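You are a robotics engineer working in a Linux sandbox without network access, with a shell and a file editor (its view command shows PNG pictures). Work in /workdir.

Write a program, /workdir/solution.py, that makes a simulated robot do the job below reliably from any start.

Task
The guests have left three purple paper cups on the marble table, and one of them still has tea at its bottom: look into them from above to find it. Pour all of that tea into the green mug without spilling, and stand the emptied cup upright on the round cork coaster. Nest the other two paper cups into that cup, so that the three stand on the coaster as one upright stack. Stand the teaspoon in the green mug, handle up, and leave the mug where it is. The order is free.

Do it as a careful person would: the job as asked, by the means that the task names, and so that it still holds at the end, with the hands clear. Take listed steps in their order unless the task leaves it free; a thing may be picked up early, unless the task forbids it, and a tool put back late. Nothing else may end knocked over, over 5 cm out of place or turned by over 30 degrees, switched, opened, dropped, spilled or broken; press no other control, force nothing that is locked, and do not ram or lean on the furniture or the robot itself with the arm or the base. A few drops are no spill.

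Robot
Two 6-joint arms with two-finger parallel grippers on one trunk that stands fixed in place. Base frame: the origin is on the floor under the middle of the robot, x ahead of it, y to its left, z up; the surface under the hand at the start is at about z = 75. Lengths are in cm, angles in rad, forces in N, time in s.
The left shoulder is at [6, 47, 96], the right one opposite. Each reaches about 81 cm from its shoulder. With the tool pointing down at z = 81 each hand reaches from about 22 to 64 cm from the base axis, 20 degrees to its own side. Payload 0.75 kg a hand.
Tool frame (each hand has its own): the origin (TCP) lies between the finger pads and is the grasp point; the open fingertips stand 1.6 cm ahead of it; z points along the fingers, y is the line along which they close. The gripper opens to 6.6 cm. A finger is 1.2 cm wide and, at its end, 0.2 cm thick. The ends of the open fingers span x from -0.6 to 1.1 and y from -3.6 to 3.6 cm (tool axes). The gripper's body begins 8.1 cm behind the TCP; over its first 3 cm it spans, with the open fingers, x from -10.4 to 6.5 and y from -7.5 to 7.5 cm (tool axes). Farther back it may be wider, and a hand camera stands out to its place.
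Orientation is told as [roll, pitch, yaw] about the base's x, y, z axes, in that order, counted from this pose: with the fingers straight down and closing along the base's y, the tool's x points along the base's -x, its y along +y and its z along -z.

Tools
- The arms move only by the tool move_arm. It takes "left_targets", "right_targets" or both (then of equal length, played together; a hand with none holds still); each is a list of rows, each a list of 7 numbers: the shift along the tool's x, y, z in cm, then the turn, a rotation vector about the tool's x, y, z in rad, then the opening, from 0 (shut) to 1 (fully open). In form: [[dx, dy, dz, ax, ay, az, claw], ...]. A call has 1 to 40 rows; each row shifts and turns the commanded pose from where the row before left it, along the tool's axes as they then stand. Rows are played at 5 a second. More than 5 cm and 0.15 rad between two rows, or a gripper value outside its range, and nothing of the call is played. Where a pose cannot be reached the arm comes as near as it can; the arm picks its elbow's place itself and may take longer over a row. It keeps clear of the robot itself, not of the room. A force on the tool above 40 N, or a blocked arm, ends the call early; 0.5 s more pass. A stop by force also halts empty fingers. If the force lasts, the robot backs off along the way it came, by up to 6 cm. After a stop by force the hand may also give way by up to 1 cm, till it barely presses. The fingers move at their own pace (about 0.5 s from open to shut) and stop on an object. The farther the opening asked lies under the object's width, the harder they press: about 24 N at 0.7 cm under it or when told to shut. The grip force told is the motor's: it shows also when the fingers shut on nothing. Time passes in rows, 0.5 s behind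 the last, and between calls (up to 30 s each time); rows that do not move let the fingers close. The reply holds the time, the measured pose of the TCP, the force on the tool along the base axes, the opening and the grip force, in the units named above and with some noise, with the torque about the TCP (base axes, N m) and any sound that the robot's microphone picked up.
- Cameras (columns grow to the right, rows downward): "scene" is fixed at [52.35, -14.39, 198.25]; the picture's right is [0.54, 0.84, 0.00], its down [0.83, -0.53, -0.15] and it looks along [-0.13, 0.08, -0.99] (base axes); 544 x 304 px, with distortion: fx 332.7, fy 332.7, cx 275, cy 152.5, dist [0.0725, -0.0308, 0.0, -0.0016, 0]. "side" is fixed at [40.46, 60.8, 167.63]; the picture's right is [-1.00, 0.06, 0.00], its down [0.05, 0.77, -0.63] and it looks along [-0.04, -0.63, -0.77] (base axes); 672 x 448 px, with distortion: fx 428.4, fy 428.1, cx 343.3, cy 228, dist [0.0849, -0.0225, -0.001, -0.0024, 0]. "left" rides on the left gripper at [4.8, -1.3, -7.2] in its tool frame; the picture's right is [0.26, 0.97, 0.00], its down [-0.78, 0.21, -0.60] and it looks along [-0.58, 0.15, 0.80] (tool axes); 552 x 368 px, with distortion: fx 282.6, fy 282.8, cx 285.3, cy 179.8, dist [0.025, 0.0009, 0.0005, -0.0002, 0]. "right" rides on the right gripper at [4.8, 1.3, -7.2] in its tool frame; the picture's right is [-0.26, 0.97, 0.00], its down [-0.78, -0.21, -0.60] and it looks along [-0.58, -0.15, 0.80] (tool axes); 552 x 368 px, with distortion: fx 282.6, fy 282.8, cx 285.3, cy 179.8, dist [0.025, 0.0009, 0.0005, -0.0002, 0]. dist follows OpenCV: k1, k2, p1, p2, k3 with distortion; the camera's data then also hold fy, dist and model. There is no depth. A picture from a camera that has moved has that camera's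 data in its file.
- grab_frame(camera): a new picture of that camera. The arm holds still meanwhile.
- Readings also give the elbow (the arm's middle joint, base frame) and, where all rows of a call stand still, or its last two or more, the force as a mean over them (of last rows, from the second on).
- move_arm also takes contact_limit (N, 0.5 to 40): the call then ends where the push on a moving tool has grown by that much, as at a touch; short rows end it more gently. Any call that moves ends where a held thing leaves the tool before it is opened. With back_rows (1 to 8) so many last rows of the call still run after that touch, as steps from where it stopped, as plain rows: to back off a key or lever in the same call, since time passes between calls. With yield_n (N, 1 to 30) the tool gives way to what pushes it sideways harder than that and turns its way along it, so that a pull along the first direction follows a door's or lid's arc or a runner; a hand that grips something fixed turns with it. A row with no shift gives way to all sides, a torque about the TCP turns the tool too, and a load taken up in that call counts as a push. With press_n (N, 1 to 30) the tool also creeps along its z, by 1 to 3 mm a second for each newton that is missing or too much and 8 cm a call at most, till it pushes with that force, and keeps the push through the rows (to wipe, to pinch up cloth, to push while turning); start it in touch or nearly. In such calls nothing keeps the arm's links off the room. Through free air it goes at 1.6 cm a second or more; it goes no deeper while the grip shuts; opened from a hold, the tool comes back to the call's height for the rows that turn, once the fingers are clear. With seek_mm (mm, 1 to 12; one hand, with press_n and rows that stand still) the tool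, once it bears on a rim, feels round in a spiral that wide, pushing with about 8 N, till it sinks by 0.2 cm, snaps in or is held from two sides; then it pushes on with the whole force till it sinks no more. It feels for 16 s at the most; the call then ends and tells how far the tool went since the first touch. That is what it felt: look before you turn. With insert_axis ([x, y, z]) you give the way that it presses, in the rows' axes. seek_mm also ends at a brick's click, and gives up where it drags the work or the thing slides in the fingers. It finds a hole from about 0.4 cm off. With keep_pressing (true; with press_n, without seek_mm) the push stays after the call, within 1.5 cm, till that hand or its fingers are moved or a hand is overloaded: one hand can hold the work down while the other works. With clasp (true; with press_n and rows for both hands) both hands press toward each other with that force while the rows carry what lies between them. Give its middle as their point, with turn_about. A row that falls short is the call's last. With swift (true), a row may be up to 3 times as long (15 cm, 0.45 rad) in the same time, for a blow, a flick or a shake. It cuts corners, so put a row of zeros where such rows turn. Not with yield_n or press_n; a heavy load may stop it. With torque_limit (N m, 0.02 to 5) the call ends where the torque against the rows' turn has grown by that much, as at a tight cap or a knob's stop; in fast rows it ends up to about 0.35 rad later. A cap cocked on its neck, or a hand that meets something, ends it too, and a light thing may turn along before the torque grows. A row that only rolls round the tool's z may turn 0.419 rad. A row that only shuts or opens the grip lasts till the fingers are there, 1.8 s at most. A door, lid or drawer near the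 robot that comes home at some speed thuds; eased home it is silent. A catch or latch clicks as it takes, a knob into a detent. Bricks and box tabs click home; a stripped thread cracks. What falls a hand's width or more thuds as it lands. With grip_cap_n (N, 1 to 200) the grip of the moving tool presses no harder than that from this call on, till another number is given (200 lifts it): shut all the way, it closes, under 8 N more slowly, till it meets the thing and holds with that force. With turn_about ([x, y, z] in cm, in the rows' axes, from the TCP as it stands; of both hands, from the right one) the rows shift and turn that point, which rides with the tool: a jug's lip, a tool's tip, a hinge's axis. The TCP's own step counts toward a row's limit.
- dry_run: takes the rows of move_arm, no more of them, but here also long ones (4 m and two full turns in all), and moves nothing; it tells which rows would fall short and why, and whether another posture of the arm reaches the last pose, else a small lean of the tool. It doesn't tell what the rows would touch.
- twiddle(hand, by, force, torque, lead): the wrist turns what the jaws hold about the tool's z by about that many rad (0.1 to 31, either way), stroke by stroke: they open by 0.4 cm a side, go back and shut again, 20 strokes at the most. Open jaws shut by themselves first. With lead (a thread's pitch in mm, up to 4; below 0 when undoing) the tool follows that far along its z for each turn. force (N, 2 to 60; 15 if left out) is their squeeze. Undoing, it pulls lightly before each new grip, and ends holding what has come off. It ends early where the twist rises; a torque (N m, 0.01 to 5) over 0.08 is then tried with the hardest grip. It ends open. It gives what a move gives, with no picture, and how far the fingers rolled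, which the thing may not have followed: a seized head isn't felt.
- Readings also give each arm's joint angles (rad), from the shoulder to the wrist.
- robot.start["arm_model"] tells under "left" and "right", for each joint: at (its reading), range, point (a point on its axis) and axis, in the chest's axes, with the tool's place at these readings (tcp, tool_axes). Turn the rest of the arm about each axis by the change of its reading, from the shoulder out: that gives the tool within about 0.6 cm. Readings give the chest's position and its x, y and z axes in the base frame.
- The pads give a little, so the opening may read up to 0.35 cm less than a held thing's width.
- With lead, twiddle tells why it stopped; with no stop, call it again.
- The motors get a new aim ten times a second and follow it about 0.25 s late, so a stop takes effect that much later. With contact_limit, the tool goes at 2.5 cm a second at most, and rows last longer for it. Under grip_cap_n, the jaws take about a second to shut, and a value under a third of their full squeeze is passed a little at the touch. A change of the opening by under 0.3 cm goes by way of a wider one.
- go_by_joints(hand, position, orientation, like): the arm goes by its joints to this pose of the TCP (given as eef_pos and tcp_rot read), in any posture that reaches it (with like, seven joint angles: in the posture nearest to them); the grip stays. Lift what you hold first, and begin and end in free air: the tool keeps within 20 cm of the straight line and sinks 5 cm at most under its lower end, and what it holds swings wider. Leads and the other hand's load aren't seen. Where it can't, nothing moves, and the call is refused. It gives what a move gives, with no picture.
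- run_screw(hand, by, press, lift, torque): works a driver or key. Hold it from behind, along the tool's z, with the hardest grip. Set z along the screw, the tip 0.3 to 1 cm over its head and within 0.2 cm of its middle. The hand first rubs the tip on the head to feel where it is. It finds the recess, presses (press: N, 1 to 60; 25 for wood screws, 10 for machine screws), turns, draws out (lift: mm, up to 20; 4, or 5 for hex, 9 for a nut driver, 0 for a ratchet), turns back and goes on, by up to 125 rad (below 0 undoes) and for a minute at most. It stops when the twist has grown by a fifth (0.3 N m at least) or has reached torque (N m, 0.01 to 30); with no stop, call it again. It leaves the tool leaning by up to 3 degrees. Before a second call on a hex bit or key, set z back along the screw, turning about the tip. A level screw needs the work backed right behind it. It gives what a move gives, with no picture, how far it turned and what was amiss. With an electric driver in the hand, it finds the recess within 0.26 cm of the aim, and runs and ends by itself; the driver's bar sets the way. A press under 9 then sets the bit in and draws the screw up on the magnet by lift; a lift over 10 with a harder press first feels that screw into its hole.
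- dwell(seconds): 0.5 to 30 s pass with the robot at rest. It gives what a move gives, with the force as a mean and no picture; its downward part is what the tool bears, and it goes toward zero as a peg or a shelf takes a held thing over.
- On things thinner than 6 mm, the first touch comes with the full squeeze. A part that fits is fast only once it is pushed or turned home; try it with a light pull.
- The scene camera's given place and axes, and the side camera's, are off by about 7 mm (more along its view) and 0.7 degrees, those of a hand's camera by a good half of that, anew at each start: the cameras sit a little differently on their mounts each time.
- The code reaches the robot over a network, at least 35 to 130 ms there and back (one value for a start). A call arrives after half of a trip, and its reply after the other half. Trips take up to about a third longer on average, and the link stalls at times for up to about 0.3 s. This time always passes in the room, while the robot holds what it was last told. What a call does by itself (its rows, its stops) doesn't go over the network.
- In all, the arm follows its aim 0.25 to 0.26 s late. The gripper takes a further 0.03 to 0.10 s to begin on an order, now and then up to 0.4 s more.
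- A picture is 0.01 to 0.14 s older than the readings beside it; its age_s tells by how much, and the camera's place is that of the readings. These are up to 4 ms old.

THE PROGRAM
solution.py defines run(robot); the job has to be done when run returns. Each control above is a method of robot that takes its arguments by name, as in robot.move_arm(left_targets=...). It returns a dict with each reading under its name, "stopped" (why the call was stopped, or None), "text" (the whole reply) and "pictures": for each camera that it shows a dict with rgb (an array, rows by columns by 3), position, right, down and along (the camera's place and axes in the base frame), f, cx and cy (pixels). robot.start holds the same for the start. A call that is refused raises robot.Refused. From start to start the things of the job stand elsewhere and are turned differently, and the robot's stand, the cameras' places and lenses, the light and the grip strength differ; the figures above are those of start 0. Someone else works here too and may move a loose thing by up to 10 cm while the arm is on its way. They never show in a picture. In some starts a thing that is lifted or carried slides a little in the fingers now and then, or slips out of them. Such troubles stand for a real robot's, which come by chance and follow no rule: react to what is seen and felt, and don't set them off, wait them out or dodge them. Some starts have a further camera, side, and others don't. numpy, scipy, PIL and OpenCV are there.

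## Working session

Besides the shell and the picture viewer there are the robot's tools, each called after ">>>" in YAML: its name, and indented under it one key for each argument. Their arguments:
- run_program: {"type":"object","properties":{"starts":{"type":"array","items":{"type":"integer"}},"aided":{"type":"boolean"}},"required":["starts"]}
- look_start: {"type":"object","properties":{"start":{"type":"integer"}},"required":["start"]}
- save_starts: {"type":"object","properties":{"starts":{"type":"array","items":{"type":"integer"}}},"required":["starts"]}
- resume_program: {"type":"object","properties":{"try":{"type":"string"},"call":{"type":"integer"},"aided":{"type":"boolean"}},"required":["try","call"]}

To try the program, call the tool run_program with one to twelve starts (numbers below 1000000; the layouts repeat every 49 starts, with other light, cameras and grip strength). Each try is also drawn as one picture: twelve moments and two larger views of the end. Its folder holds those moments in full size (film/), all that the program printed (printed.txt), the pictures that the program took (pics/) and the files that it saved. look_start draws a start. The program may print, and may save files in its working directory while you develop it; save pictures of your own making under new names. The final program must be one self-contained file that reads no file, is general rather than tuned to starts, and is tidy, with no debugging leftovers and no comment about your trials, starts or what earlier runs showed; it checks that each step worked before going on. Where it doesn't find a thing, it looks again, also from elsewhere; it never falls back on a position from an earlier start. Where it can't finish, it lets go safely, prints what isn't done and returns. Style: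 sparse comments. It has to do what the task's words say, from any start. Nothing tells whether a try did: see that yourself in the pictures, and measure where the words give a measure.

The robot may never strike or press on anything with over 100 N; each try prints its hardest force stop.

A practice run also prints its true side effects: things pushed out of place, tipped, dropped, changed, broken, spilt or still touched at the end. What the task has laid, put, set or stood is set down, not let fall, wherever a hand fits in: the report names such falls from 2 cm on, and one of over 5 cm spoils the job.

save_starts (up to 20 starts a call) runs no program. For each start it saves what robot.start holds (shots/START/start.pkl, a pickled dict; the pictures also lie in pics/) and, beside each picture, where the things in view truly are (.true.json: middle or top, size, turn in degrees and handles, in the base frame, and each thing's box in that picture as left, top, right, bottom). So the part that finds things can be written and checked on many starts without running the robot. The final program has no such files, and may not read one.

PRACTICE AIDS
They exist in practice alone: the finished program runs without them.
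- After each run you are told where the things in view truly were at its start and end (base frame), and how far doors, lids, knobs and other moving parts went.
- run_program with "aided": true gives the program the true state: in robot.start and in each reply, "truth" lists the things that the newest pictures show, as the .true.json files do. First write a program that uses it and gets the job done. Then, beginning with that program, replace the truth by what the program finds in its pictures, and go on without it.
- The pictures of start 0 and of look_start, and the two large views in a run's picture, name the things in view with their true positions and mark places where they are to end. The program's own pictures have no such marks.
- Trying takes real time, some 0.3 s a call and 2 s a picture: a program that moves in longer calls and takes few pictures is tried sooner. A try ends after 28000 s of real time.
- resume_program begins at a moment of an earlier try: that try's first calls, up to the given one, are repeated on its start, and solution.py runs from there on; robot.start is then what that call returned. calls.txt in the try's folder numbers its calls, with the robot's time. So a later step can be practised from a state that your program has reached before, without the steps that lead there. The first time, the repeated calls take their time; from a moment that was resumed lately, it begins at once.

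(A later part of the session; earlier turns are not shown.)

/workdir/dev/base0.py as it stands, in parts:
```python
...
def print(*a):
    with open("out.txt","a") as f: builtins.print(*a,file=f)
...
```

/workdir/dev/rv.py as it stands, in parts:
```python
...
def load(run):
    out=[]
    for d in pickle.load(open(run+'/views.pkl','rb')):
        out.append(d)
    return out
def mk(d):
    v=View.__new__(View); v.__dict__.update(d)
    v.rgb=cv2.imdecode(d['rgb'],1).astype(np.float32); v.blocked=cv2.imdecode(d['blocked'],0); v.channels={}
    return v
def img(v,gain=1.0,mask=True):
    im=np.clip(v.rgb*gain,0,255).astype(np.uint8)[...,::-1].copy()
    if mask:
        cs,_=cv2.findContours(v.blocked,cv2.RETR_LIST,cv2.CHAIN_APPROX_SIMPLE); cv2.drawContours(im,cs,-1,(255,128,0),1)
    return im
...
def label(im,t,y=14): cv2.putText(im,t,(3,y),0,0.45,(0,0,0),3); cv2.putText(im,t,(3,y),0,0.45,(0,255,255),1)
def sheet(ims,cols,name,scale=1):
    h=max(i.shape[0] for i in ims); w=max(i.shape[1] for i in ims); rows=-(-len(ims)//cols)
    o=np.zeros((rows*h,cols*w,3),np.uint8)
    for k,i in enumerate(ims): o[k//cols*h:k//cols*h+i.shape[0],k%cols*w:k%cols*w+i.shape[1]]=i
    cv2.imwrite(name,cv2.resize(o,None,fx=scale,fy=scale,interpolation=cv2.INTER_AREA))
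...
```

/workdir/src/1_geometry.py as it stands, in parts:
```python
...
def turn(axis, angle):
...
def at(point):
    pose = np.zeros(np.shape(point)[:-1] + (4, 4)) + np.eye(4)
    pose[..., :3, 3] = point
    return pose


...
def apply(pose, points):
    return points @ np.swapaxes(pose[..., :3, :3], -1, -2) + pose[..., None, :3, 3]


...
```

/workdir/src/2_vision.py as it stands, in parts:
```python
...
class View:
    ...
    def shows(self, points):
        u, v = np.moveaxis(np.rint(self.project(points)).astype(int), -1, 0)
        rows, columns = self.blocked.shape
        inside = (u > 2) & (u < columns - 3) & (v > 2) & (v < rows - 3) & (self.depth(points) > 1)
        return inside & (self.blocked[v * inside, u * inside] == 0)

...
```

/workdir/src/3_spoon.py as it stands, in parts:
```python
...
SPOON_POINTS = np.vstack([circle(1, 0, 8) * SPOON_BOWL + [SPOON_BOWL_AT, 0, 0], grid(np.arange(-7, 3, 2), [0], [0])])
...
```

```bash
cd /workdir && cat src/6_scene.py
```

```text
# ---------------------------------------------------------------- looking round

WANTED = {"cup": 3, "mug": 1, "coaster": 1}
MOVED_BY_OTHERS = 13.0


class Thing:
    """A round thing that stands upright; a stack of cups is known by its top one."""

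    def __init__(self, survey, kind, foot):
        self.survey, self.kind = survey, kind
        self.has_tea, self.count, self.stacked = None, 1, 0.0
        self.stands_at(foot)

    def stands_at(self, foot, doubt=8.0, height_doubt=0.04):
        self.mark = self.survey.add_mark(foot + RINGS[self.kind].height * UP, doubt, height_doubt)

    @property
    def ring(self):
        return self.survey.values[self.mark]

    @property
    def foot(self):
        return self.ring - RINGS[self.kind].height * UP

    @property
    def body(self):
        radius = RINGS[self.kind].radius + 0.4
        return np.vstack([self.ring + circle(radius, 0.2), self.foot + circle(3.1 if self.kind == "cup" else radius, 0)])

    @property
    def points(self):
        """Points on a cup's wall, in its own axes."""
        return np.vstack([circle(cup_radius(z) + 0.2 * (z == CUP_HEIGHT), z - self.stacked * (z < CUP_HEIGHT), 10)
                          for z in np.linspace(0, CUP_HEIGHT, 7)])

    @property
    def obstacles(self):
        xy, top = self.ring[:2], self.ring[Z] + 0.2
        return {"cup": [Obstacle(xy, 4.7, top)], "coaster": [],
                "mug": [Obstacle(xy, MUG_RADIUS, top), Obstacle(xy, MUG_HANDLE_REACH, top - 1.0)]}[self.kind]


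class Scene:
    """The robot, and what it knows of the things on the table."""

    def __init__(self, robot):
        self.robot, self.readings = robot, dict(robot.start)
        self.survey = Survey(robot.start)
        self.arms = [Arm(robot, self.readings, self.survey, hand) for hand in SIDE]
        self.fixed_cameras = [camera for camera in robot.start["pictures"] if camera not in SIDE]
        self.things, self.places_on_table = [], []
        self.postures_seen_from = {hand: [] for hand in SIDE}

    def all(self, kind):
        return [thing for thing in self.things if thing.kind == kind]

    def other(self, arm):
        return self.arms[1 - self.arms.index(arm)]

    def arms_by_distance(self, point):
        return sorted(self.arms, key=lambda arm: length(point - shoulder(arm.hand)))

    def planner(self, arm, opening, load=None, ignoring=()):
        obstacles = [obstacle for thing in self.things if thing not in ignoring for obstacle in thing.obstacles]
        return Planner(arm.hand, load, opening, self.other(arm), obstacles)

    def travel(self, arm, joints, opening, speed=18.0):
        planner = self.planner(arm, max(opening, arm.opening), arm.load)
        arm.follow(planner.free_path(arm.joints, joints), speed, speed / 30, opening)

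    def free_places(self, ignoring):
        """Places for a cup between those where things have stood."""
        corners = self.survey.values[np.array(self.places_on_table)][:, :2]
        places = grid(*(np.arange(*limits, 2.0) for limits in WORK_AREA.T), [TABLE])
        obstacles = [Obstacle(thing.foot, MUG_HANDLE_REACH if thing.kind == "mug" else 6.0, np.inf)
                     for thing in self.things if thing is not ignoring]
        return places[(Delaunay(corners).find_simplex(places[:, :2]) >= 0) & (gap(places, obstacles) > 5.5)]

    def aim_camera(self, arm, eyes, target):
        """Postures that show a target above the fingers from these places, and their costs."""
        along = unit(target - eyes)
        poses = at(eyes) @ turn(Z, np.arctan2(along[:, Y], along[:, X])) @ turn(Y, np.arccos(along[:, Z]))
        poses = poses[:, None] @ turn(Z, around(18)) @ turn(X, -0.24) @ inverse(self.survey.mounts[arm.hand])
        postures = joints_for(arm.hand, poses.reshape(-1, 4, 4))
        return postures, self.planner(arm, FULL_OPENING).cost(postures[:, None], need=3.0)

    def park(self, arm, watching=None):
        """Draw an empty hand back beside its shoulder, with its camera on a point."""
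        target = np.r_[WORK_AREA.mean(0), TABLE] if watching is None else watching
        postures, cost = self.aim_camera(arm, shoulder(arm.hand) + grid([20, 24], [-6 * SIDE[arm.hand]], [24]), target)
        posture = postures[np.argmin(cost + 0.3 * length(postures - [0, -0.4, 1.6, 0, 1.5, 0]))]
        if length(posture - arm.joints) > 0.15:
            self.travel(arm, posture, FULL_OPENING)

    def look(self, camera):
        view = View(camera, self.robot.grab_frame(camera=camera)["pictures"][camera])
        self.survey.correct(view)
        for arm in self.arms:
            if arm.hand == camera:
                for shape, side in product(FINGER_SHAPES, (1, -1)):
                    view.block(apply(arm.pose, (shape + [0, arm.opening / 2, 0]) * [1, side, 1]))
            else:
                view.block_balls(*arm_balls(arm.hand, arm.joints, arm.opening))
        return view

    def look_at(self, arm, target, distances, tilts):
        """A hand camera's view of a point from a posture unlike the earlier ones; None if out of reach."""
        distance, tilt, heading = grid(distances, tilts, around(12)).T
        eyes = target + distance[:, None] * vector(np.sin(tilt) * np.cos(heading), np.sin(tilt) * np.sin(heading),
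                                                   np.cos(tilt))
        postures, cost = self.aim_camera(arm, eyes, target)
        if not np.isfinite(cost).any():
            return None
        earlier = self.postures_seen_from[arm.hand]
        cost += 0.25 * length(postures - arm.joints)
        if earlier:
            novelty = length((postures[:, None] - np.array(earlier)) * [1, 1, 1, 1, 1.5, 0.5]).min(1)
            cost -= 1.2 * np.minimum(novelty, 1.3)
        earlier.append(postures[np.argmin(cost)])
        self.travel(arm, earlier[-1], FULL_OPENING)
        return self.look(arm.hand)

    def unhidden(self, view, thing):
        """The view with all blocked that may hide the thing's ring."""
        reach = length((thing.ring - view.eye)[:2])
        return view.without([apply(arm.pose, arm.load) for arm in self.arms if arm.load is not None]
                            + [other.body for other in self.things if other.ring[Z] > thing.ring[Z] + 0.5
                               and length((other.ring - view.eye)[:2]) < reach + 4])

    def sight(self, view, thing, search=False):
        """Whether the view shows the thing, whose place is then brought up to date; None if it is hidden."""
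        ring = RINGS[thing.kind]
        clear = self.unhidden(view, thing)
        in_sight = clear.shows(thing.ring + circle(ring.radius + ring.bead, 0, 24)).mean()
        doubt = np.sqrt(np.linalg.eigvalsh(self.survey.forecast(view, thing.mark)[1])[-1])
        rise = min(2 * doubt, 4.0) if view.camera in SIDE else 0.0
        others = [other.foot for other in self.things if other is not thing and "coaster" not in (other.kind, thing.kind)]
        fits = find_ring(clear, thing.kind, thing.foot, min(1 + 4 * doubt, 9), rise, others) if in_sight > 0.25 else []
        if search and not fits:
            fits = find_ring(clear, thing.kind, thing.foot, MOVED_BY_OTHERS, rise, others)
        if not fits:
            return False if in_sight > 0.5 else None
        if self.survey.surprise(view, thing.kind, fits[0], thing.mark) > 5:
            if not search:
                return False
            thing.stands_at(np.r_[origin(fits[0].pose)[:2], thing.foot[Z]])
        self.survey.add_sighting(view, thing.kind, fits[0], thing.mark)
        return True

    def sight_all(self, view):
        for thing in sorted(self.things, key=lambda thing: length(view.project(thing.ring) - view.centre)):
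            self.sight(view, thing)

    def discover(self, view):
        """Add the things that are still missing, as far as the view shows them."""
        self.sight_all(view)
        for kind, wanted in WANTED.items():
            missing = wanted - sum(thing.count for thing in self.all(kind))
            taken = [thing.foot for thing in self.things if (thing.kind == "coaster") == (kind == "coaster")]
            if missing:
                for fit in find_ring(view, kind, np.r_[WORK_AREA.mean(0), TABLE], 80, 0, taken, missing):
                    if fit.support > 0.85 and fit.seen > 0.6:
                        self.things.append(Thing(self.survey, kind, np.r_[origin(fit.pose)[:2], TABLE]))
                        self.places_on_table.append(self.things[-1].mark)
                        self.survey.add_sighting(copy(view), kind, fit, self.things[-1].mark)

    def missing(self):
        return [kind for kind, wanted in WANTED.items() if sum(thing.count for thing in self.all(kind)) < wanted]

    def sweep(self):
        """Views of the whole table by the free hands."""
        for y, x in product((-45, -20, 0, 20, 45), (38, 56)):
            target = np.array([x, y, TABLE])
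            arm = self.arms_by_distance(target)[0]
            view = self.look_at(arm, target, [40, 45], [0.2, 0.4, 0.6]) if arm.load is None else None
            if view:
                self.park(arm)
                yield view

    def find_everything(self):
        for camera in self.fixed_cameras:
            self.discover(self.look(camera))
        views = self.sweep()
        while self.missing():
            view = next(views, None)
            if view is None:
                raise Setback("not found: " + ", ".join(self.missing()))
            self.discover(view)

    def calibrate(self, arm):
        """Look at the things within reach from unlike postures."""
        near = sorted(self.things, key=lambda thing: length(thing.ring - shoulder(arm.hand)))
        near = near[:max(2, sum(length(thing.ring - shoulder(arm.hand)) < 62 for thing in near))]
        for i in range(5):
            target = (near[i % len(near)].ring + near[(i + 1) % len(near)].ring) / 2
            view = self.look_at(arm, target, [28, 36, 44], [0.3, 0.6, 0.9])
            if view:
                self.sight_all(view)

    def refresh(self):
        """Follow the things that have been moved."""
        view = self.look(self.fixed_cameras[0])
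        for thing in self.things:
            if self.sight(view, thing) is False:
                self.sight(view, thing, search=True)

    def confirm(self, thing, arm):
        """Find a thing anew without moving; tells how far it lies from where it was believed to be."""
        before, missed = thing.foot, False
        for camera in [arm.hand, *self.fixed_cameras, self.other(arm).hand]:
            seen = self.sight(self.look(camera), thing, search=True)
            if seen:
                return length(thing.foot - before)
            missed = missed or seen is False
        if missed:
            raise Setback(f"the {thing.kind} is no longer where it was")
        return 0.0

    def inspect(self, thing):
        """Look into a vessel from above, to place it exactly and to see whether it holds tea."""
        for arm in 2 * self.arms_by_distance(thing.ring):
            view = self.look_at(arm, thing.ring, [18, 22, 26], [0.05, 0.15, 0.25]) if arm.load is None else None
            if view and self.sight(view, thing, search=True):
                share = tea_share(view, thing.foot, RINGS[thing.kind])
                self.sight_all(view)
                if share is not None:
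                    thing.has_tea = share > 0.3
                    return arm
            if view:
                self.park(arm)
                self.confirm(thing, arm)
        raise Setback(f"no view into the {thing.kind}")

    def spoons_in(self, views, near=None):
        views = [view.without(thing.body + shift for thing in self.things for shift in circle(3, 0, 4)) for view in views]
        area = WORK_AREA if near is None else np.clip([near[:2] - 22, near[:2] + 22], *WORK_AREA)
        return TableMap(views, *area).spoons()

    def find_spoon(self):
        guesses = self.spoons_in([self.look(camera) for camera in self.fixed_cameras])
        for guess in guesses[:4]:
            place = origin(guess.pose)
            arm = self.arms_by_distance(place)[0]
            views = [self.look_at(arm, place, [24, 28], [0.1, 0.3]) for _ in range(2)]
            if all(views):
                spoon = self.spoons_in(views, place)[0]
                if spoon.score > 0.13:
                    return spoon.pose
        raise Setback("not found: teaspoon")
```

```bash
cd /workdir && cat src/7_job.py dev/trace.py
```

```text
# ---------------------------------------------------------------- handling cups

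Goal = namedtuple("Goal", "thing routes penalty")
CUP_OPENING, CUP_LEANS, CARRY_HEIGHT = 4.0, (0.0, 0.2, 0.4, 0.55), 2.8
# Tilt of the cup in degrees, how far its lip then is short of the mug's middle and above the mug's rim,
# and how fast it tilts to get there.
POUR = np.array([[50, 1.8, 5.1, 0.2], [58, 1.2, 4.0, 0.1], [66, 1.0, 3.1, 0.05], [73, 1.0, 2.6, 0.04],
                 [80, 0.9, 2.2, 0.04], [88, 0.7, 2.2, 0.05], [101, 0.5, 2.3, 0.1]])


def pouring_into(mug):
    """Cup poses about the mug, shaped (route, step), for all headings and for several places on the cup's rim."""
    heading, lip = grid(around(24), span(1.0, 0.45)).T
    tilt, back, height, _ = POUR.T
    poses = shift(-back, 0, MUG_HEIGHT + height) @ turn(Y, np.radians(tilt)) @ shift(-RINGS["cup"].radius, 0, -CUP_HEIGHT)
    return Goal(mug, turn(Z, heading)[:, None] @ poses @ turn(Z, lip)[:, None], 0.8 * lip ** 2)


def lowering_onto(thing, *heights):
    return Goal(thing, turn(Z, around(24))[:, None] @ shift(0, 0, heights), 0.0)


def standing_on(thing, height):
    """The middle step is where the hand rises to after letting go."""
    return lowering_onto(thing, height + CARRY_HEIGHT, height + 5.5, height)


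class CupHandler:
    """Pinches cups by their wall, one at a time, carries them and sets them down."""

    def __init__(self, scene):
        self.scene = scene
        self.cup = self.arm = self.grip = None

    @property
    def pose(self):
        return self.arm.pose @ self.grip

    def route_costs(self, arm, cup, grip, goal):
        """The first posture and the cost of each of a goal's routes."""
        postures = joints_for(arm.hand, at(goal.thing.foot) @ goal.routes @ inverse(grip))
        ignoring = [cup] + [goal.thing] * (goal.thing.kind == "cup")
        cost = self.scene.planner(arm, 0.0, apply(grip, cup.points), ignoring).cost(postures)
        return postures[:, 0], cost + goal.penalty + 1.5 * np.abs(np.diff(postures[..., 3], axis=1)).max(1)

    def plan_carry(self, arm, cup, grip, start, goal):
        """One of the goal's routes and a path to its beginning, or None."""
        postures, cost = self.route_costs(arm, cup, grip, goal)
        planner = self.scene.planner(arm, 0.0, apply(grip, cup.points), [cup])
        for route in goal.routes[cheapest(cost + 0.3 * length(postures - joints_for(arm.hand, start)), 3)]:
            path = planner.steady_path(start, at(goal.thing.foot) @ route[0] @ inverse(grip))
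            if path is not None:
                return route, path
        return None

    def plan_grasp(self, cup, goal):
        """The arm, grip and tool pose that suit both the cup's place and its goal, or None."""
        grasps, costs = [], []
        for arm, lean in product(self.scene.arms, CUP_LEANS):
            grip = cup_grip(arm.hand, lean, cup.stacked + (1.3 if cup.has_tea else 0.9))
            poses = at(cup.foot) @ turn(Z, around(24)) @ inverse(grip)
            postures = joints_for(arm.hand, np.stack([raised(poses, 4.5), poses], 1))
            cost = self.scene.planner(arm, CUP_OPENING, ignoring=[cup]).cost(postures)
            if np.isfinite(cost).any():
                next_postures, next_cost = self.route_costs(arm, cup, grip, goal)
                costs += list(cost + 2.5 * lean ** 2 + (next_cost + 0.3 * length(postures[:, 1:] - next_postures)).min(1))
                grasps += [(arm, grip, pose) for pose in poses]
        for arm, grip, pose in (grasps[i] for i in cheapest(np.array(costs), 8)):
            if self.plan_carry(arm, cup, grip, raised(pose, CARRY_HEIGHT), goal):
                return arm, grip, pose
        return None

    def see_cup(self):
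        return find_held_cup(self.scene.look(self.arm.hand), self.arm.pose)

    def check_grip(self):
        grip = self.see_cup()
        if grip is None:
            raise Setback("the cup is not in the fingers")
        self.grip, self.arm.load = grip, apply(grip, self.cup.points)

    def pick(self, cup, goal):
        """Pinch a cup and lift it; False if no arm can take it from there to its goal."""
        scene = self.scene
        for _ in range(5):
            plan = self.plan_grasp(cup, goal)
            if plan is None:
                return False
            arm, grip, pose = plan
            from_cup, hover = at(-cup.foot) @ pose, cup.ring[Z] + 3.8 - pose[Z, 3]
            scene.park(scene.other(arm), goal.thing.ring)
            scene.travel(arm, joints_for(arm.hand, raised(pose, hover)), CUP_OPENING)
            arm.settle(raised(pose, hover), 0.4)
            if scene.confirm(cup, arm) > 1.0:
                continue
            pose = at(cup.foot) @ from_cup
            arm.move_straight(pose, 4)
            arm.settle(pose)
            if scene.confirm(cup, arm) < 0.5:
                break
            arm.move_straight(raised(pose, hover), 4)
        else:
            raise Setback("the cup does not stay where it is seen")
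        arm.set_opening(0.0, rows=7)
        scene.things.remove(cup)
        self.cup, self.arm, self.grip, arm.load = cup, arm, grip, apply(grip, cup.points)
        arm.move_straight(raised(pose, CARRY_HEIGHT), 3)
        arm.settle(raised(pose, CARRY_HEIGHT), 0.6)
        self.check_grip()
        return True

    def bring(self, goal):
        """Carry the cup to the beginning of one of a goal's routes and give that route; None if out of reach."""
        for _ in range(5):
            self.scene.refresh()
            plan = self.plan_carry(self.arm, self.cup, self.grip, self.arm.pose, goal)
            if plan is None:
                return None
            route, path = plan
            self.arm.follow(path, 10.0, 0.3 if self.cup.has_tea else 0.45)
            self.check_grip()
            if goal.thing is self.cup or self.scene.confirm(goal.thing, self.arm) < 0.7:
                return route
        raise Setback(f"the {goal.thing.kind} does not stay where it is seen")

    def aside(self, cup, arm):
        """The goal of standing a cup on a free place of the table, where an arm reaches it with ease."""
        places = self.scene.free_places(cup)
        stretch = np.maximum(length((places - shoulder(arm.hand))[:, :2]) - 55, 0)
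        routes = standing_on(cup, cup.stacked).routes
        return Goal(cup, (at(places - cup.foot)[:, None, None] @ routes).reshape(-1, *routes.shape[1:]),
                    np.repeat(stretch / 3, len(routes)))

    def fetch(self, cup, goal):
        """Bring a cup to a goal, passing it from arm to arm by way of the table if need be."""
        taker = self.scene.arms_by_distance(goal.thing.foot)[0]
        for _ in range(3):
            if self.cup is None and not (self.pick(cup, goal) or self.pick(cup, self.aside(cup, taker))):
                raise Setback("a cup is out of reach")
            route = self.bring(goal)
            if route is not None:
                return route
            self.put_aside(taker)
        raise Setback(f"no arm can take the cup to the {goal.thing.kind}")

    def move_to(self, pose, speed=4.0, spin=0.4, within=0.2):
        pose = pose @ inverse(self.grip)
        self.arm.move_straight(pose, speed, spin)
        self.arm.settle(pose, within, origin(self.grip))

    def release(self):
        self.arm.set_opening(self.arm.opening + 2.3, rows=5)
        self.cup = self.arm.load = None
        self.arm.move_straight(raised(self.arm.pose, CUP_HEIGHT + 4.0 - inverse(self.grip)[Z, 3]), 3)

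    def set_down(self, pose):
        cup = self.cup
        self.move_to(raised(pose, 0.7))
        self.check_grip()
        self.move_to(raised(pose, -0.1), 1.5, within=0.35)
        cup.stands_at(origin(pose), 0.5)
        self.scene.things.append(cup)
        self.release()
        self.scene.confirm(cup, self.arm)
        self.scene.park(self.arm)

    def put_aside(self, taker):
        route = self.bring(self.aside(self.cup, taker))
        if route is None:
            raise Setback("no free place for the cup is within reach")
        self.set_down(at(self.cup.foot) @ route[-1])


# ---------------------------------------------------------------- the job

SPOON_OPENING = 3.2


def spoon_grip(lean, flip):
    """The spoon's pose in the tool's axes when the fingertips, on the table, hold the end of its handle."""
    tips = shift(-3.8, 0, 0.6 * np.sin(lean) - 0.8) @ turn(Y, -lean) @ turn(Z, flip) @ turn(X, np.pi)
    return inverse(tips @ shift(0, 0, -FINGERTIP))


def standing_spoon_poses(mug_foot):
    """Spoon poses, shaped (choice, step), that lower it bowl first into the mug."""
    heading, slant = grid(around(24), [0.0, 0.2]).T
    poses = turn(Z, heading) @ shift(-6 * slant, 0, 1.3) @ turn(Y, np.pi / 2 + slant) @ shift(-7, 0, 0)
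    return at(mug_foot + grid([0], [0], [10.5, 5, 0])) @ poses[:, None]


class Job:
    def __init__(self, robot):
        self.scene = Scene(robot)
        self.cups = CupHandler(self.scene)
        self.tea_cup = self.mug = self.coaster = None
        self.spoon_stands = False

    def survey(self):
        scene = self.scene
        for arm in scene.arms:
            scene.park(arm)
        scene.find_everything()
        for arm in scene.arms:
            scene.calibrate(arm)
            scene.park(arm)
        for cup in scene.all("cup"):
            scene.park(scene.inspect(cup))
        with_tea = [cup for cup in scene.all("cup") if cup.has_tea]
        if len(with_tea) != 1:
            raise Setback(f"{len(with_tea)} cups seem to hold tea")
        self.tea_cup, self.mug, self.coaster = with_tea[0], scene.all("mug")[0], scene.all("coaster")[0]

    def pour(self):
        cups, mug = self.cups, self.mug
        route = cups.fetch(self.tea_cup, pouring_into(mug))
        for step, spin in enumerate(POUR[:, 3]):
            cups.move_to(at(mug.foot) @ route[step], 4.0, spin, 0.7 if step else 0.35)
            cups.check_grip()
        self.scene.readings.update(self.scene.robot.dwell(seconds=4))
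        self.tea_cup.has_tea = None
        cups.arm.follow(joints_for(cups.arm.hand, at(mug.foot) @ route[::-1] @ inverse(cups.grip)), 6.0, 0.3)

    def stand_on_coaster(self):
        cup, coaster = self.tea_cup, self.coaster
        route = self.cups.fetch(cup, standing_on(coaster, cup.stacked + COASTER_HEIGHT))
        self.cups.set_down(at(coaster.foot) @ route[-1])

    def check_pour(self):
        for vessel in (self.tea_cup, self.mug):
            self.scene.park(self.scene.inspect(vessel))

    def nest_one(self):
        scene, cups, stack = self.scene, self.cups, self.tea_cup
        cup = min((cup for cup in scene.all("cup") if cup is not stack), key=lambda cup: length(cup.foot - stack.foot))
        route = cups.fetch(cup, lowering_onto(stack, CUP_HEIGHT + 2, CUP_HEIGHT + 1, 10, 5, 2.5))
        for pose in route[1:-1]:
            cups.move_to(at(stack.foot) @ pose)
            cups.check_grip()
        fingertips = apply(inverse(cups.grip), grid([-0.7, 0.7], [0], [FINGERTIP]))
        height = CUP_HEIGHT - fingertips[:, Z].min() + 0.2
        cups.move_to(at(stack.foot + height * UP) @ turn(Z, heading_of(route[0])), 2.0, within=0.35)
        cups.release()
        base = stack.foot[Z] - stack.stacked
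        stack.count += 1
        stack.stands_at(stack.foot + 1.5 * UP, 0.5, 0.5)
        scene.confirm(stack, cups.arm)
        stack.stacked = stack.foot[Z] - base

    def stand_spoon(self):
        scene, mug = self.scene, self.mug
        for arm in scene.arms:
            scene.park(arm, mug.ring)
        spoon = scene.find_spoon()
        arm = scene.arms_by_distance(origin(spoon))[0]

        def stand_choices(grip):
            poses = standing_spoon_poses(mug.foot) @ inverse(grip)
            postures = joints_for(arm.hand, poses)
            return at(-mug.foot) @ poses, postures[:, 0], scene.planner(arm, 1.0).cost(postures)

        leans, flips = grid([0.1, 0.25, 0.4, 0.55], [0, np.pi]).T
        grips = spoon_grip(leans, flips)
        poses = spoon @ inverse(grips)
        cost = scene.planner(arm, SPOON_OPENING).cost(joints_for(arm.hand, np.stack([raised(poses, 6), raised(poses, 0.5)], 1)))
        cost += [stand_choices(grip)[2].min() for grip in grips]
        if not np.isfinite(cost).any():
            raise Setback("no way to take the spoon to the mug")
        grip, pose = grips[np.argmin(cost)], poses[np.argmin(cost)]
        scene.travel(arm, joints_for(arm.hand, raised(pose, 6)), SPOON_OPENING)
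        scene.look(arm.hand)
        arm.move_straight(raised(pose, 1.8))
        arm.settle(raised(pose, 1.8))
        scene.look(arm.hand)
        arm.move_straight(raised(pose, -0.1), 2)
        arm.settle(raised(pose, -0.05), 0.35)
        scene.look(arm.hand)
        arm.set_opening(0.0, rows=6)
        arm.move_straight(raised(pose, 4), 3)
        scene.look(arm.hand)
        if arm.opening < 0.25:
            raise Setback("the spoon is not in the fingers")
        arm.load = apply(grip, SPOON_POINTS)
        for _ in range(4):
            options, postures, cost = stand_choices(grip)
            from_mug = options[np.argmin(cost + 0.3 * length(postures - arm.joints))]
            scene.travel(arm, joints_for(arm.hand, at(mug.foot) @ from_mug[0]), 0.0, speed=12)
            if scene.confirm(mug, arm) < 1.0:
                break
        for pose in at(mug.foot) @ from_mug:
            arm.move_straight(pose, 4)
            arm.settle(pose, 0.25, apply(grip, np.array([[7.0, 0, 0]]))[0])
            scene.look(scene.other(arm).hand)
        arm.set_opening(SPOON_OPENING, rows=8)
        arm.load = None
        arm.move_straight(raised(arm.pose @ shift(0, 0, -6), 2), 3)
        arm.move_straight(raised(arm.pose, 5))
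        scene.park(scene.inspect(mug))
        self.spoon_stands = True


def run(robot):
    job = Job(robot)
    job.survey()
    job.pour()
    job.stand_on_coaster()
    job.check_pour()
    job.nest_one()
    job.nest_one()
    job.stand_spoon()


# ======================= development tracer =======================
import pickle as _pk, time as _tm, traceback as _tb, functools as _ft
_LOG=[]; _S={'truth':[], 'depth':0, 'n':0, 't':0, 'job':None, 'pic':0}
def _log(*a):
    with open('out.txt','a') as f: print('%3d %5.0f'%(_S['n'],_S['t']),' '*_S['depth'],*a,file=f)
def _f(v,n=2): return '['+' '.join('%.*f'%(n,x) for x in np.ravel(v))+']'
_KN={'used paper cup':'cup','mug':'mug','coaster':'coaster','teaspoon':'spoon'}
def _true(kind,p):
    c=[]
    for t in _S['truth']:
        if _KN.get(t['name'])==kind and 'centre' in t:
            x=np.array(t['centre'],float)
            if kind=='mug': x[:2]-=1.87*np.array([np.cos(np.radians(t['yaw'])),np.sin(np.radians(t['yaw']))])
            c.append((x,t))
    return min(c,key=lambda c:length(c[0]-p)) if c else (None,None)
def _watch():
    now=[(t['name'],np.array(t['centre']),t['tilt']) for t in _S['truth'] if 'centre' in t]; old=_S.get('old'); _S['old']=now; j=_S['job']
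    if not old or len(old)!=len(now) or not j: return
    for (n,c,t),(m,d,u) in zip(now,old):
        held=[apply(a.pose,a.load).mean(0) for a in j.scene.arms if a.load is not None]
        if n==m and length(c-d)>0.75 and not any(length(h-d)<4 for h in held): _log('** MOVED',n,d,'->',c,'tilt',t)
class _Robot:
    def __init__(s,r): s.r=r; s.start=r.start; s.Refused=r.Refused; _S['truth']=r.start.get('truth',[]); _LOG.append(('start',{},r.start))
    def __getattr__(s,name):
        def call(**kw):
            r=getattr(s.r,name)(**kw); _S['n']+=1; _S['t']=r.get('time',_S['t']); _S['truth']=r.get('truth',_S['truth'])
            _watch()
            _LOG.append((name,kw,{k:v for k,v in r.items() if k!='pictures'}))
            odd=[x for x in r['text'].split('\n') if not x.startswith(('left_','right_','time','chest','taken')) and 'allow a turn' not in x]
            if odd or r['stopped']: _log('!!',name,r['stopped'],odd)
            return r
        return call
def _wrap(cls,name,after=None,enter=False):
    f=getattr(cls,name)
    @_ft.wraps(f)
    def g(*a,**k):
        if enter: _log('>',name,*[getattr(x,'hand',getattr(x,'kind','')) for x in a[1:]]); _S['depth']+=1
        try: r=f(*a,**k)
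        except Setback as e:
            if not hasattr(e,'told'): _log('SETBACK',name,e); e.told=1
            raise
        finally:
            if enter: _S['depth']-=1
        if after: after(r,*a,**k)
        return r
    setattr(cls,name,g)
_VIEWS=[]
def _a_look(v,s,cam):
    v.n=_S['n']; d=dict(v.__dict__); d['rgb']=cv2.imencode('.png',v.rgb.astype(np.uint8))[1]; d['blocked']=cv2.imencode('.png',v.blocked)[1]; d['channels']={}
    d['truth']=_S['truth']; d['things']=[(t.kind,t.foot.copy(),t.body) for t in s.things]; d['arms']={a.hand:(a.pose,a.opening,a.load) for a in s.arms}; d['grip']=_S['job'].cups.grip
    d['why']=[x.name for x in _tb.extract_stack() if x.name not in('g','look','_a_look')][-4:]
    _VIEWS.append(d)
def _a_sight(r,s,view,thing,search=False):
    if r is None and not search: return
    x,t=_true(thing.kind,thing.foot+[0,0,7.7]); e=''
    if r and hasattr(s.survey,'last'): e='sur %.1f seen %.2f sup %.2f'%s.survey.last
    if search or not r or s.survey.last[0]>3: _log('sight',view.camera,thing.kind,r,_f(thing.foot,1),'err '+_f((thing.foot-x)[:2]) if t else '',e,(t['foot_top_z'],t['tilt']) if t and thing.kind=='cup' and t['foot_top_z'][0]!=75 else '')
def _a_sur(r,s,view,kind,fit,mark): s.last=(r,fit.seen,fit.support)
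def _a_see(r,j):
    arm,grip=j.arm,j.grip
    if r is None: _log('in hand: NONE open',arm.opening); return
    T=arm.pose@r; c=apply(T,np.array([[0,0,7.75]]))[0]; x,t=_true('cup',c); d=inverse(grip)@r
    _log('in hand: pinch',_f(origin(inverse(r))),'turned',_f(np.degrees(rotation_vector(d)),1),'tilt %.1f'%np.degrees(np.arccos(min(1,T[2,2]))),('true %d err %s'%(t['tilt'],_f(c-x)) if t else ''),'open',arm.opening,arm.readings[arm.hand+'_gripper_force'])
_st=Arm.settle
def _settle(s,goal,within=0.2,point=(0,0,0)):
    P=np.array([point],float); n=_S['n']; e0=(apply(s.pose,P)-apply(goal,P))[0]; r=_st(s,goal,within,point)
    _log('settle',s.hand,_f(e0),'->',_f((apply(s.pose,P)-apply(goal,P))[0]),_S['n']-n,'q',_f(s.joints,1),'F',_f(s.readings[s.hand+'_ft_force'],0)); return r
Arm.settle=_settle
def _a_cal(r,s,arm):
    v=s.survey; sd=np.sqrt(np.diag(v.covariance)); i=v.joint_error[arm.hand]; m=v.mount_error[arm.hand]
    _log('cal',arm.hand,_f(np.degrees(v.values[i]),1),_f(np.degrees(sd[i]),1),_f(v.values[m][:3]),_f(sd[m][:3]),len(v.sightings[arm.hand]))
def _a_sp(r,s,views,*a,**k):
    x,t=_true('spoon',np.zeros(3))
    _log('spoons',[v.camera for v in views],[(_f(origin(q.pose)[:2],1),round(float(np.degrees(np.arctan2(q.pose[1,0],q.pose[0,0])))),round(float(q.score),2)) for q in r[:3]],(x,t['yaw']) if t else '')
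_wrap(Scene,'look',_a_look); _wrap(Scene,'sight',_a_sight); _wrap(Survey,'surprise',_a_sur); _wrap(CupHandler,'see_cup',_a_see); _wrap(Scene,'calibrate',_a_cal,True); _wrap(Scene,'spoons_in',_a_sp)
_wrap(Scene,'inspect',lambda r,s,t,*a,**k:_log('tea',t.kind,t.has_tea))
_wrap(CupHandler,'plan_grasp',lambda r,j,*a:_log('plan',r and (r[0].hand,'lean %.2f'%np.arcsin(r[1][0,2]))))
for _n in [n for n,f in vars(Job).items() if callable(f) and not n.startswith('_') and not n.endswith('choices') and n not in('see_cup_in_hand','plan_grasp','choose','check_grip','place_cup')]: _wrap(Job,_n,None,True)
for _n in ('pick','bring','release','set_down','put_aside'): _wrap(CupHandler,_n,None,True)
_wrap(Job,'__init__',lambda r,j,*a:_S.update(job=j))
_run=run
def run(robot):
    t=_tm.time(); c=_tm.process_time()
    try: _run(_Robot(robot))
    except Exception: _log(_tb.format_exc()); print('CRASH',_tb.format_exc()[-300:])
    finally:
        _log('END real %.0f cpu %.0f'%(_tm.time()-t,_tm.process_time()-c),[(t['name'][-5:],t['centre'],t['tilt'],t['foot_top_z']) for t in _S['truth'] if 'centre' in t])
        _pk.dump(_LOG,open('log.pkl','wb')); _pk.dump(_VIEWS,open('views.pkl','wb'))
```

```bash
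cd /workdir && ls runs | tail -30; for s in 2 3 4 5 7 8 9 10 11 12 13 14; do echo "== $s"; grep -E "MOVED|SETBACK|!!|spoons|tea " runs/008_start$s/out.txt | cut -c1-330; done
```

```text
002_start0
003_start0
003_start10
003_start6
004_start6
005_start6
006_start6
007_start0
007_start1
007_start2
007_start3
007_start4
007_start5
008_start10
008_start11
008_start12
008_start13
008_start14
008_start2
008_start3
008_start4
008_start5
008_start7
008_start8
008_start9
== 2
 28    55   tea cup False
 31    62   tea cup True
 34    71   tea cup False
 85   171   tea cup False
 88   182   tea mug True
115   231    ** MOVED used paper cup [55.1 31.1 82.7] -> [34.6 31.5 84.7] tilt 0
146   283   spoons ['scene', 'side'] [('[51.4 -36.7]', 86, 0.2), ('[56.3 40.7]', 176, 0.2), ('[30.1 -44.4]', -100, 0.19)] (array([ 29.8, -45.3,  75.7]), -100.0)
150   290   spoons ['right', 'right'] [('[57.2 -30.7]', -176, 0.18), ('[56.7 -30.6]', -1, 0.14), ('[52.8 -62.4]', 87, 0.14)] (array([ 29.8, -45.3,  75.7]), -100.0)
150   290   SETBACK stand_spoon no way to take the spoon to the mug
== 3
 28    56   tea cup False
 31    63   tea cup True
 34    69   tea cup False
 87   165   tea cup False
 90   177   tea mug True
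114   217    ** MOVED used paper cup [59.7 28.1 82.7] -> [44.5 36.4 84.7] tilt 0
150   262   spoons ['scene', 'side'] [('[56.2 -35.2]', 86, 0.19), ('[39.5 -40.5]', -47, 0.19), ('[39.1 -74.0]', 84, 0.18)] (array([ 39.4, -40.9,  75.7]), -45.0)
154   268   spoons ['right', 'right'] [('[39.2 -40.1]', -45, 0.15), ('[64.1 -29.8]', 0, 0.14), ('[54.9 -49.8]', 88, 0.11)] (array([ 39.4, -40.9,  75.7]), -45.0)
162   284   !! move_arm stopped in row 3 (right hand): the force on the tool passed its limit at 40 N (the readings are from after the stop); the commanded pose is now the measured one ['stops so far: 1, the hardest at 40 N', 'stopped in row 3 (right hand): the force on the tool passed its limit at 40 N (the readings are from af
162   284   SETBACK stand_spoon the right arm stopped early: stopped in row 3 (right hand): the force on the tool passed its limit at 40 N (the readings are from after the stop); the commanded pose is now the measured one
== 4
 28    51   tea cup True
 31    58   tea cup False
 34    68   tea cup False
 84   160   tea cup False
 87   167   tea mug True
113   216    ** MOVED used paper cup [58.3 25.  82.7] -> [31.3 33.9 85.2] tilt 0
148   275   spoons ['scene', 'side'] [('[40.6 -31.7]', 122, 0.22), ('[26.3 2.1]', 92, 0.21), ('[26.3 1.8]', -93, 0.21)] (array([ 40.3, -32.6,  75.7]), 121.0)
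152   281   spoons ['right', 'right'] [('[13.9 -12.9]', -5, 0.27), ('[40.5 -32.1]', 121, 0.21), ('[23.9 -18.7]', -59, 0.14)] (array([ 40.3, -32.6,  75.7]), 121.0)
152   281   SETBACK stand_spoon no way to take the spoon to the mug
== 5
 28    52   tea cup False
 31    61   tea cup True
 34    69   tea cup False
 82   156   tea cup False
 85   165   tea mug True
113   219    ** MOVED used paper cup [61.7 21.6 82.7] -> [28.9 24.9 84.7] tilt 0
145   271    ** MOVED used paper cup [28.5 25.6 86.8] -> [28.8 25.  86.2] tilt 0
152   292   spoons ['scene', 'side'] [('[51.8 -34.9]', 88, 0.18), ('[56.6 41.6]', 176, 0.18), ('[84.9 41.5]', 175, 0.17)] (array([ 44.8, -47.5,  75.7]), -74.0)
156   300   spoons ['right', 'right'] [('[52.1 -35.5]', 83, 0.17), ('[51.8 -37.2]', -93, 0.14), ('[57.2 -37.1]', 178, 0.12)] (array([ 44.8, -47.5,  75.7]), -74.0)
== 7
 28    51   tea cup False
 31    59   tea cup False
 34    66   tea cup False
 35    71   SETBACK survey 0 cups seem to hold tea
== 8
 28    54   tea cup True
 31    60   tea cup False
 34    66   tea cup False
 88   159   tea cup False
 95   180   tea mug True
124   225    ** MOVED used paper cup [66.3 28.1 82.7] -> [51.3 39.5 84.8] tilt 0
156   269   spoons ['scene', 'side'] [('[54.9 -42.1]', -56, 0.18), ('[65.6 -30.3]', 177, 0.14), ('[65.4 40.8]', 178, 0.13)] (array([ 55.1, -42.2,  75.7]), -52.0)
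160   275   spoons ['right', 'right'] [('[65.2 -31.1]', -179, 0.19), ('[65.2 -31.2]', -4, 0.17), ('[54.5 -42.1]', -52, 0.16)] (array([ 55.1, -42.2,  75.7]), -52.0)
160   275   SETBACK stand_spoon no way to take the spoon to the mug
== 9
 28    55   tea cup False
 31    64   tea cup True
 34    71   tea cup False
130   234   tea cup False
133   244   tea mug True
160   287    ** MOVED used paper cup [66.4 23.6 82.7] -> [41.2 27.1 84.9] tilt 0
192   329    ** MOVED used paper cup [40.8 27.1 83.4] -> [41.5 27.4 83.3] tilt 0
199   337   spoons ['scene', 'side'] [('[41.0 -33.5]', -86, 0.21), ('[61.4 -31.5]', 84, 0.18), ('[35.9 76.5]', -85, 0.15)] (array([ 40.8, -33.5,  75.7]), -85.0)
203   346   spoons ['right', 'right'] [('[41.0 -33.8]', -84, 0.17), ('[53.2 -17.9]', 38, 0.13), ('[32.3 -34.9]', 99, 0.1)] (array([ 40.8, -33.5,  75.7]), -85.0)
212   364   ** MOVED teaspoon [ 40.7 -33.5  75.7] -> [ 40.5 -33.7  79.2] tilt 1
231   391   tea mug True
== 10
 28    53   tea cup False
 31    61   tea cup False
 34    70   tea cup True
107   201   tea cup False
110   212   tea mug True
181   313   spoons ['scene', 'side'] [('[61.0 -35.2]', 86, 0.21), ('[42.6 -45.6]', 132, 0.2), ('[66.3 41.1]', 175, 0.16)] (array([ 43. , -46.1,  75.7]), 128.0)
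185   320   spoons ['right', 'right'] [('[65.1 -30.3]', -175, 0.11), ('[82.1 -30.0]', 180, 0.1), ('[60.4 -34.0]', -90, 0.09)] (array([ 43. , -46.1,  75.7]), 128.0)
189   329   spoons ['right', 'right'] [('[42.8 -46.5]', 129, 0.21), ('[64.3 -65.3]', 176, 0.14), ('[42.9 -46.3]', -58, 0.12)] (array([ 43. , -46.1,  75.7]), 128.0)
== 11
 28    54   tea cup False
 31    64   tea cup True
 34    75   tea cup False
 84   165   tea cup False
 87   174   tea mug True
113   221    ** MOVED used paper cup [51.8 26.8 82.7] -> [35.  32.1 84.7] tilt 0
145   268   spoons ['scene', 'side'] [('[85.2 35.6]', 174, 0.17), ('[14.0 13.7]', 0, 0.16), ('[27.4 -38.7]', -74, 0.15)] (array([ 28. , -39.1,  75.7]), -71.0)
149   276   spoons ['left', 'left'] [('[20.5 -7.9]', 98, 0.1), ('[14.0 19.1]', -4, 0.09), ('[14.3 12.1]', 7, 0.08)] (array([ 28. , -39.1,  75.7]), -71.0)
153   286   spoons ['right', 'right'] [('[14.6 -34.3]', 5, 0.25), ('[55.2 -37.8]', -177, 0.25), ('[27.4 -39.2]', -72, 0.19)] (array([ 28. , -39.1,  75.7]), -71.0)
153   286   SETBACK stand_spoon no way to take the spoon to the mug
== 12
 28    54   tea cup False
 31    61   tea cup True
 34    68   tea cup False
 87   166   tea cup False
 90   177   tea mug True
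122   230    ** MOVED used paper cup [63.5 38.8 82.7] -> [42.7 42.9 84.7] tilt 0
155   280   spoons ['scene', 'side'] [('[65.8 -25.5]', 175, 0.16), ('[46.9 -43.5]', -7, 0.16), ('[31.4 23.2]', -89, 0.15)] (array([ 47.5, -43.8,  75.7]), -4.0)
159   288   spoons ['right', 'right'] [('[62.6 -52.6]', 92, 0.12), ('[65.8 -25.4]', -179, 0.12), ('[66.4 -30.3]', -179, 0.09)] (array([ 47.5, -43.8,  75.7]), -4.0)
163   297   spoons ['right', 'right'] [('[47.8 -44.0]', -3, 0.23), ('[37.2 -55.5]', 96, 0.2), ('[26.6 -31.4]', -16, 0.18)] (array([ 47.5, -43.8,  75.7]), -4.0)
== 13
 28    56   tea cup True
 31    66   tea cup False
 34    73   tea cup False
104   193   tea cup False
107   205   tea mug True
164   288   spoons ['scene', 'side'] [('[61.0 -36.5]', 176, 0.14), ('[26.0 -7.6]', -90, 0.12), ('[51.3 -59.7]', -160, 0.12)] (array([ 44.9, -46.1,  75.7]), -79.0)
168   294   spoons ['right', 'right'] [('[59.1 -35.7]', -177, 0.18), ('[83.4 -41.3]', -177, 0.13), ('[53.1 -37.3]', -60, 0.13)] (array([ 44.9, -46.1,  75.7]), -79.0)
168   294   SETBACK stand_spoon no way to take the spoon to the mug
== 14
 28    50   tea cup False
 31    58   tea cup False
 34    68   tea cup True
107   211   tea cup False
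110   218   tea mug True
133   265    ** MOVED used paper cup [54.4 22.3 82.7] -> [25.4 23.2 84.6] tilt 0
164   326   spoons ['scene', 'side'] [('[55.5 40.4]', 178, 0.17), ('[31.2 -48.5]', -88, 0.16), ('[14.9 -7.5]', 4, 0.13)] (array([ 30.9, -49.1,  75.7]), -86.0)
168   332   spoons ['left', 'left'] [('[57.0 40.9]', 178, 0.2), ('[57.6 40.5]', -4, 0.18), ('[64.2 50.9]', 0, 0.11)] (array([ 30.9, -49.1,  75.7]), -86.0)
168   332   SETBACK stand_spoon no way to take the spoon to the mug
```

```bash
cd /workdir && cat dev/rv.py dev/fake.py dev/t_spoon.py; ls runs/008_start2 runs/008_start2/film; ls shots | head -50 | tr '\n' ' '
```

```text
import sys,pickle,glob; sys.path.insert(0,'/workdir')
import solution as S, numpy as np, cv2
from solution import *
def load(run):
    out=[]
    for d in pickle.load(open(run+'/views.pkl','rb')):
        out.append(d)
    return out
def mk(d):
    v=View.__new__(View); v.__dict__.update(d)
    v.rgb=cv2.imdecode(d['rgb'],1).astype(np.float32); v.blocked=cv2.imdecode(d['blocked'],0); v.channels={}
    return v
def img(v,gain=1.0,mask=True):
    im=np.clip(v.rgb*gain,0,255).astype(np.uint8)[...,::-1].copy()
    if mask:
        cs,_=cv2.findContours(v.blocked,cv2.RETR_LIST,cv2.CHAIN_APPROX_SIMPLE); cv2.drawContours(im,cs,-1,(255,128,0),1)
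    return im
def dots(im,v,pts,col,r=1,s=1):
    for p in v.project(pts).reshape(-1,2):
        if abs(p).max()<5000: cv2.circle(im,(int(round((p[0]+.5)*s-.5)),int(round((p[1]+.5)*s-.5))),r,col,-1)
def label(im,t,y=14): cv2.putText(im,t,(3,y),0,0.45,(0,0,0),3); cv2.putText(im,t,(3,y),0,0.45,(0,255,255),1)
def sheet(ims,cols,name,scale=1):
    h=max(i.shape[0] for i in ims); w=max(i.shape[1] for i in ims); rows=-(-len(ims)//cols)
    o=np.zeros((rows*h,cols*w,3),np.uint8)
    for k,i in enumerate(ims): o[k//cols*h:k//cols*h+i.shape[0],k%cols*w:k%cols*w+i.shape[1]]=i
    cv2.imwrite(name,cv2.resize(o,None,fx=scale,fy=scale,interpolation=cv2.INTER_AREA))
if __name__=='__main__':
    run=sys.argv[1]; ns=[int(x) for x in sys.argv[3:]]; ims=[]
    for d in load(run):
        if d['n'] in ns:
            v=mk(d); im=img(v,1.3)
            for k,f,b in d['things']: dots(im,v,f+circle(RINGS[k].radius+RINGS[k].bead,RINGS[k].height,24),(0,255,0))
            label(im,'%d %s %s'%(d['n'],d['camera'],d['why'][-2:])); ims.append(im)
    sheet(ims,min(3,len(ims)),sys.argv[2])
import sys,pickle,json,glob,types,time,traceback; sys.path.insert(0,'/workdir')
import numpy as np
S=types.ModuleType('S'); exec(compile(''.join(open(f).read() for f in sorted(glob.glob('/workdir/src/[0-9]*.py'))),'/workdir/solution.py','exec'),S.__dict__)
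globals().update({k:v for k,v in S.__dict__.items() if not k.startswith('__')})
def layout(i):
    L={'cup':[]}; seen=set()
    for f in glob.glob(f'/workdir/shots/{i}/pics/*.true.json'):
        j=json.load(open(f)); j=j['things'] if isinstance(j,dict) else j
        for t in j:
            if 'centre' not in t: continue
            c=np.array(t['centre'],float); key=(t['name'],tuple(c))
            if key in seen: continue
            seen.add(key); a=np.radians(t['yaw']); c[2]=75
            if t['name']=='used paper cup': L['cup'].append(c)
            elif t['name']=='mug': L['mug']=c-1.87*np.array([np.cos(a),np.sin(a),0])
            elif t['name']=='coaster': L['coaster']=c
            elif t['name']=='teaspoon': L['spoon']=at(c+[0,0,.8])@turn(Z,a)
    L.setdefault('coaster',np.array([30,40,75.])); L['cup'].sort(key=lambda c:length(c-L['mug']))
    return L
def jiggle(L,seed):
    rng=np.random.default_rng(seed); P=L['cup']+[L['mug'],L['coaster'],L['spoon'][:3,3]]
    L['spoon'][:3,:3]=turn(Z,rng.uniform(0,7))[:3,:3]
    for p in P:
        for _ in range(50):
            a=rng.uniform(0,7); q=p+rng.uniform(3,10)*np.array([np.cos(a),np.sin(a),0])
            if q[0]>26 and min(length((q-o)[:2]) for o in P if o is not p)>12.5 and 23<min(length((q-shoulder(h))[:2]) for h in SIDE)<66: p[:]=q; break
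class Fake:
    class Refused(Exception): pass
    def __init__(s,i):
        s.start=pickle.load(open(f'/workdir/shots/{i}/start.pkl','rb')); s.r={k:v for k,v in s.start.items() if k!='pictures'}
        s.cmd={h:read_pose(s.r,h) for h in SIDE}; s.t=0; s.n=0; s.qs=[]
    def move_arm(s,**kw):
        s.n+=1
        for h in SIDE:
            rows=kw.get(h+'_targets')
            if rows is None: continue
            assert len(rows)<=40
            for r in np.array(rows):
                assert length(r[:3])<=5 and length(r[3:6])<=0.15,r
                s.cmd[h]=s.cmd[h]@nudge(r[:6]); s.t+=0.2; s.qs.append(joints_for(h,s.cmd[h]))
            s.t+=0.6
            s.r[h+'_eef_pos']=origin(s.cmd[h]); s.r[h+'_tcp_rot']=Rotation.from_matrix((s.cmd[h]@turn(Y,np.pi))[:3,:3]).as_euler('xyz')
            s.r[h+'_opening']=max(r[6]*6.6,0.5); s.r[h+'_gripper_force']=25
        s.r['stopped']=None; s.r['text']=''; s.r['time']=s.t
        return dict(s.r)
    def dwell(s,seconds): s.t+=seconds; return dict(s.r)
def stub(L):
    def find(s):
        if s.things: return
        for c in L['cup']: s.things.append(Thing(s.survey,'cup',c))
        for k in('mug','coaster'): s.things.append(Thing(s.survey,k,L[k]))
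        s.places_on_table=[t.mark for t in s.things]
    Scene.find_everything=find; Scene.look=lambda s,c:types.SimpleNamespace(camera=c); Scene.sight=lambda s,*a,**k:True; Scene.sight_all=lambda s,v:None
    Scene.confirm=lambda s,*a,**k:0.0; Scene.spoons_in=lambda s,*a,**k:[Spoon(L['spoon'],1)]
    n=[0]
    def tea(v,foot,m):
        if m is RINGS['mug']: return 1.0
        if length(foot-L['cup'][0])<1 and not n[0]: n[0]=1; return 1.0
        return 0.0
    S.tea_share=tea; CupHandler.see_cup=lambda j:j.grip; Arm.settle=lambda *a,**k:None; S.JOINT_FRICTION[:]=0
PL=[]
_pg=CupHandler.plan_grasp
def pg(s,cup,goal):
    r=_pg(s,cup,goal); PL.append(goal.thing.kind[:2]+':'+(r[0].hand[0]+'%.0f'%(10*abs(np.arcsin(r[1][0,2]))) if r else '-')); return r
CupHandler.plan_grasp=pg
if __name__=='__main__':
    for i in map(int,sys.argv[1:]):
        L=layout(i%100); PL.clear(); i<100 or jiggle(L,i); stub(L); r=Fake(i%100); t=time.time()
        try: run(r); res='ok'
        except Setback as e: res=str(e)+' '+' '.join(x.name for x in traceback.extract_tb(e.__traceback__)[2:])
        print(i,res,' '.join(PL),'sim %.0f calls %d cpu %.0f'%(r.t,r.n,time.time()-t),L['cup'][0][:2],L['mug'][:2].round())
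import sys; sys.path+=['dev','.']
from t_scene import *
exec(open('src/3_spoon.py').read()); exec(open('src/5_motion.py').read())
for st in range(20):
    s=pickle.load(open(f'shots/{st}/start.pkl','rb')); t=[t for t in truth(st) if t['name']=='teaspoon'][0]; o=[]
    for cam in('scene','side','right'):
        v=View(cam,s['pictures'][cam]); t0=time.time()
        for k,p in tfeet(truth(st)): v.block(p+np.vstack([circle(7,0),circle(7,RINGS[k].height)]))
        F=TableMap([v],*WORK_AREA).spoons()
        ok=[length(origin(f.pose)[:2]-t['centre'][:2])<(4 if cam!='right' else 9) and f.pose[:2,0]@[np.cos(np.radians(t['yaw'])),np.sin(np.radians(t['yaw']))]>.95 for f in F]
        o.append('%s true %.2f false %.2f'%(cam,max([0]+[f.score for f,k in zip(F,ok) if k]),max(f.score for f,k in zip(F,ok) if not k)))
    print(st,' | '.join(o),'%.1fs'%(time.time()-t0))
L=pickle.load(open('runs/004_start6/log.pkl','rb')); ims=[]
fr=[l for l in L if l['kind']=='look']
for l in fr[:4]+[fr[12],fr[15]]:
    h=l['h']; v=View(h,l['r']['pictures'][h]); T=read_pose(l['last'],h)
    for sh in FINGER_SHAPES:
        for sg in(1,-1): v.block(apply(T,(sh+[0,l['last'][h+'_opening']/2,0])*[1,sg,1]))
    im=(v.rgb[...,::-1]*1.3).clip(0,255).astype(np.uint8).copy(); im[cv2.Canny(v.blocked*255,50,100)>0]=(0,255,0); ims.append(im)
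mont(ims,'v/a.png',3,.7)
runs/008_start2:
calls.txt
film
film.png
log.pkl
out.txt
pics
printed.txt
solution.py
views.pkl

runs/008_start2/film:
00_0s.png
01_14s.png
02_41s.png
03_66s.png
04_84s.png
05_101s.png
06_122s.png
07_147s.png
08_182s.png
09_209s.png
10_255s.png
11_290s.png
0 1 10 11 12 13 14 15 16 17 18 19 2 3 4 5 6 7 8 9 
```

```bash
cd /workdir && cat > dev/sp_views.py <<'E'
import sys; sys.path+=['dev','.']
from rv import *
import glob
def spoon_views():
    out=[]
    for run in sorted(glob.glob('runs/00[78]_*')):
        try: L=load(run)
        except Exception: continue
        for d in L:
            t=[t for t in d['truth'] if t['name']=='teaspoon' and 'centre' in t]
            if any('spoon' in w for w in d['why']) and t: out.append((run,d,t[0]))
    return out
if __name__=='__main__':
    V=spoon_views(); ims=[]
    for run,d,t in V:
        if d['camera']=='right' and 'look_at' in d['why'] and 'inspect' not in d['why']:
            v=mk(d); P=at(np.array(t['centre']))@turn(Z,np.radians(t['yaw']))
            if v.shows(apply(P,SPOON_POINTS)).mean()>0.8:
                im=img(v,1.2); label(im,run[5:]+' %d'%d['n']); ims.append(im)
    print(len(ims)); sheet(ims[::2][:12],3,'v/a.png')
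E
python3 dev/sp_views.py
```

```text
13
```

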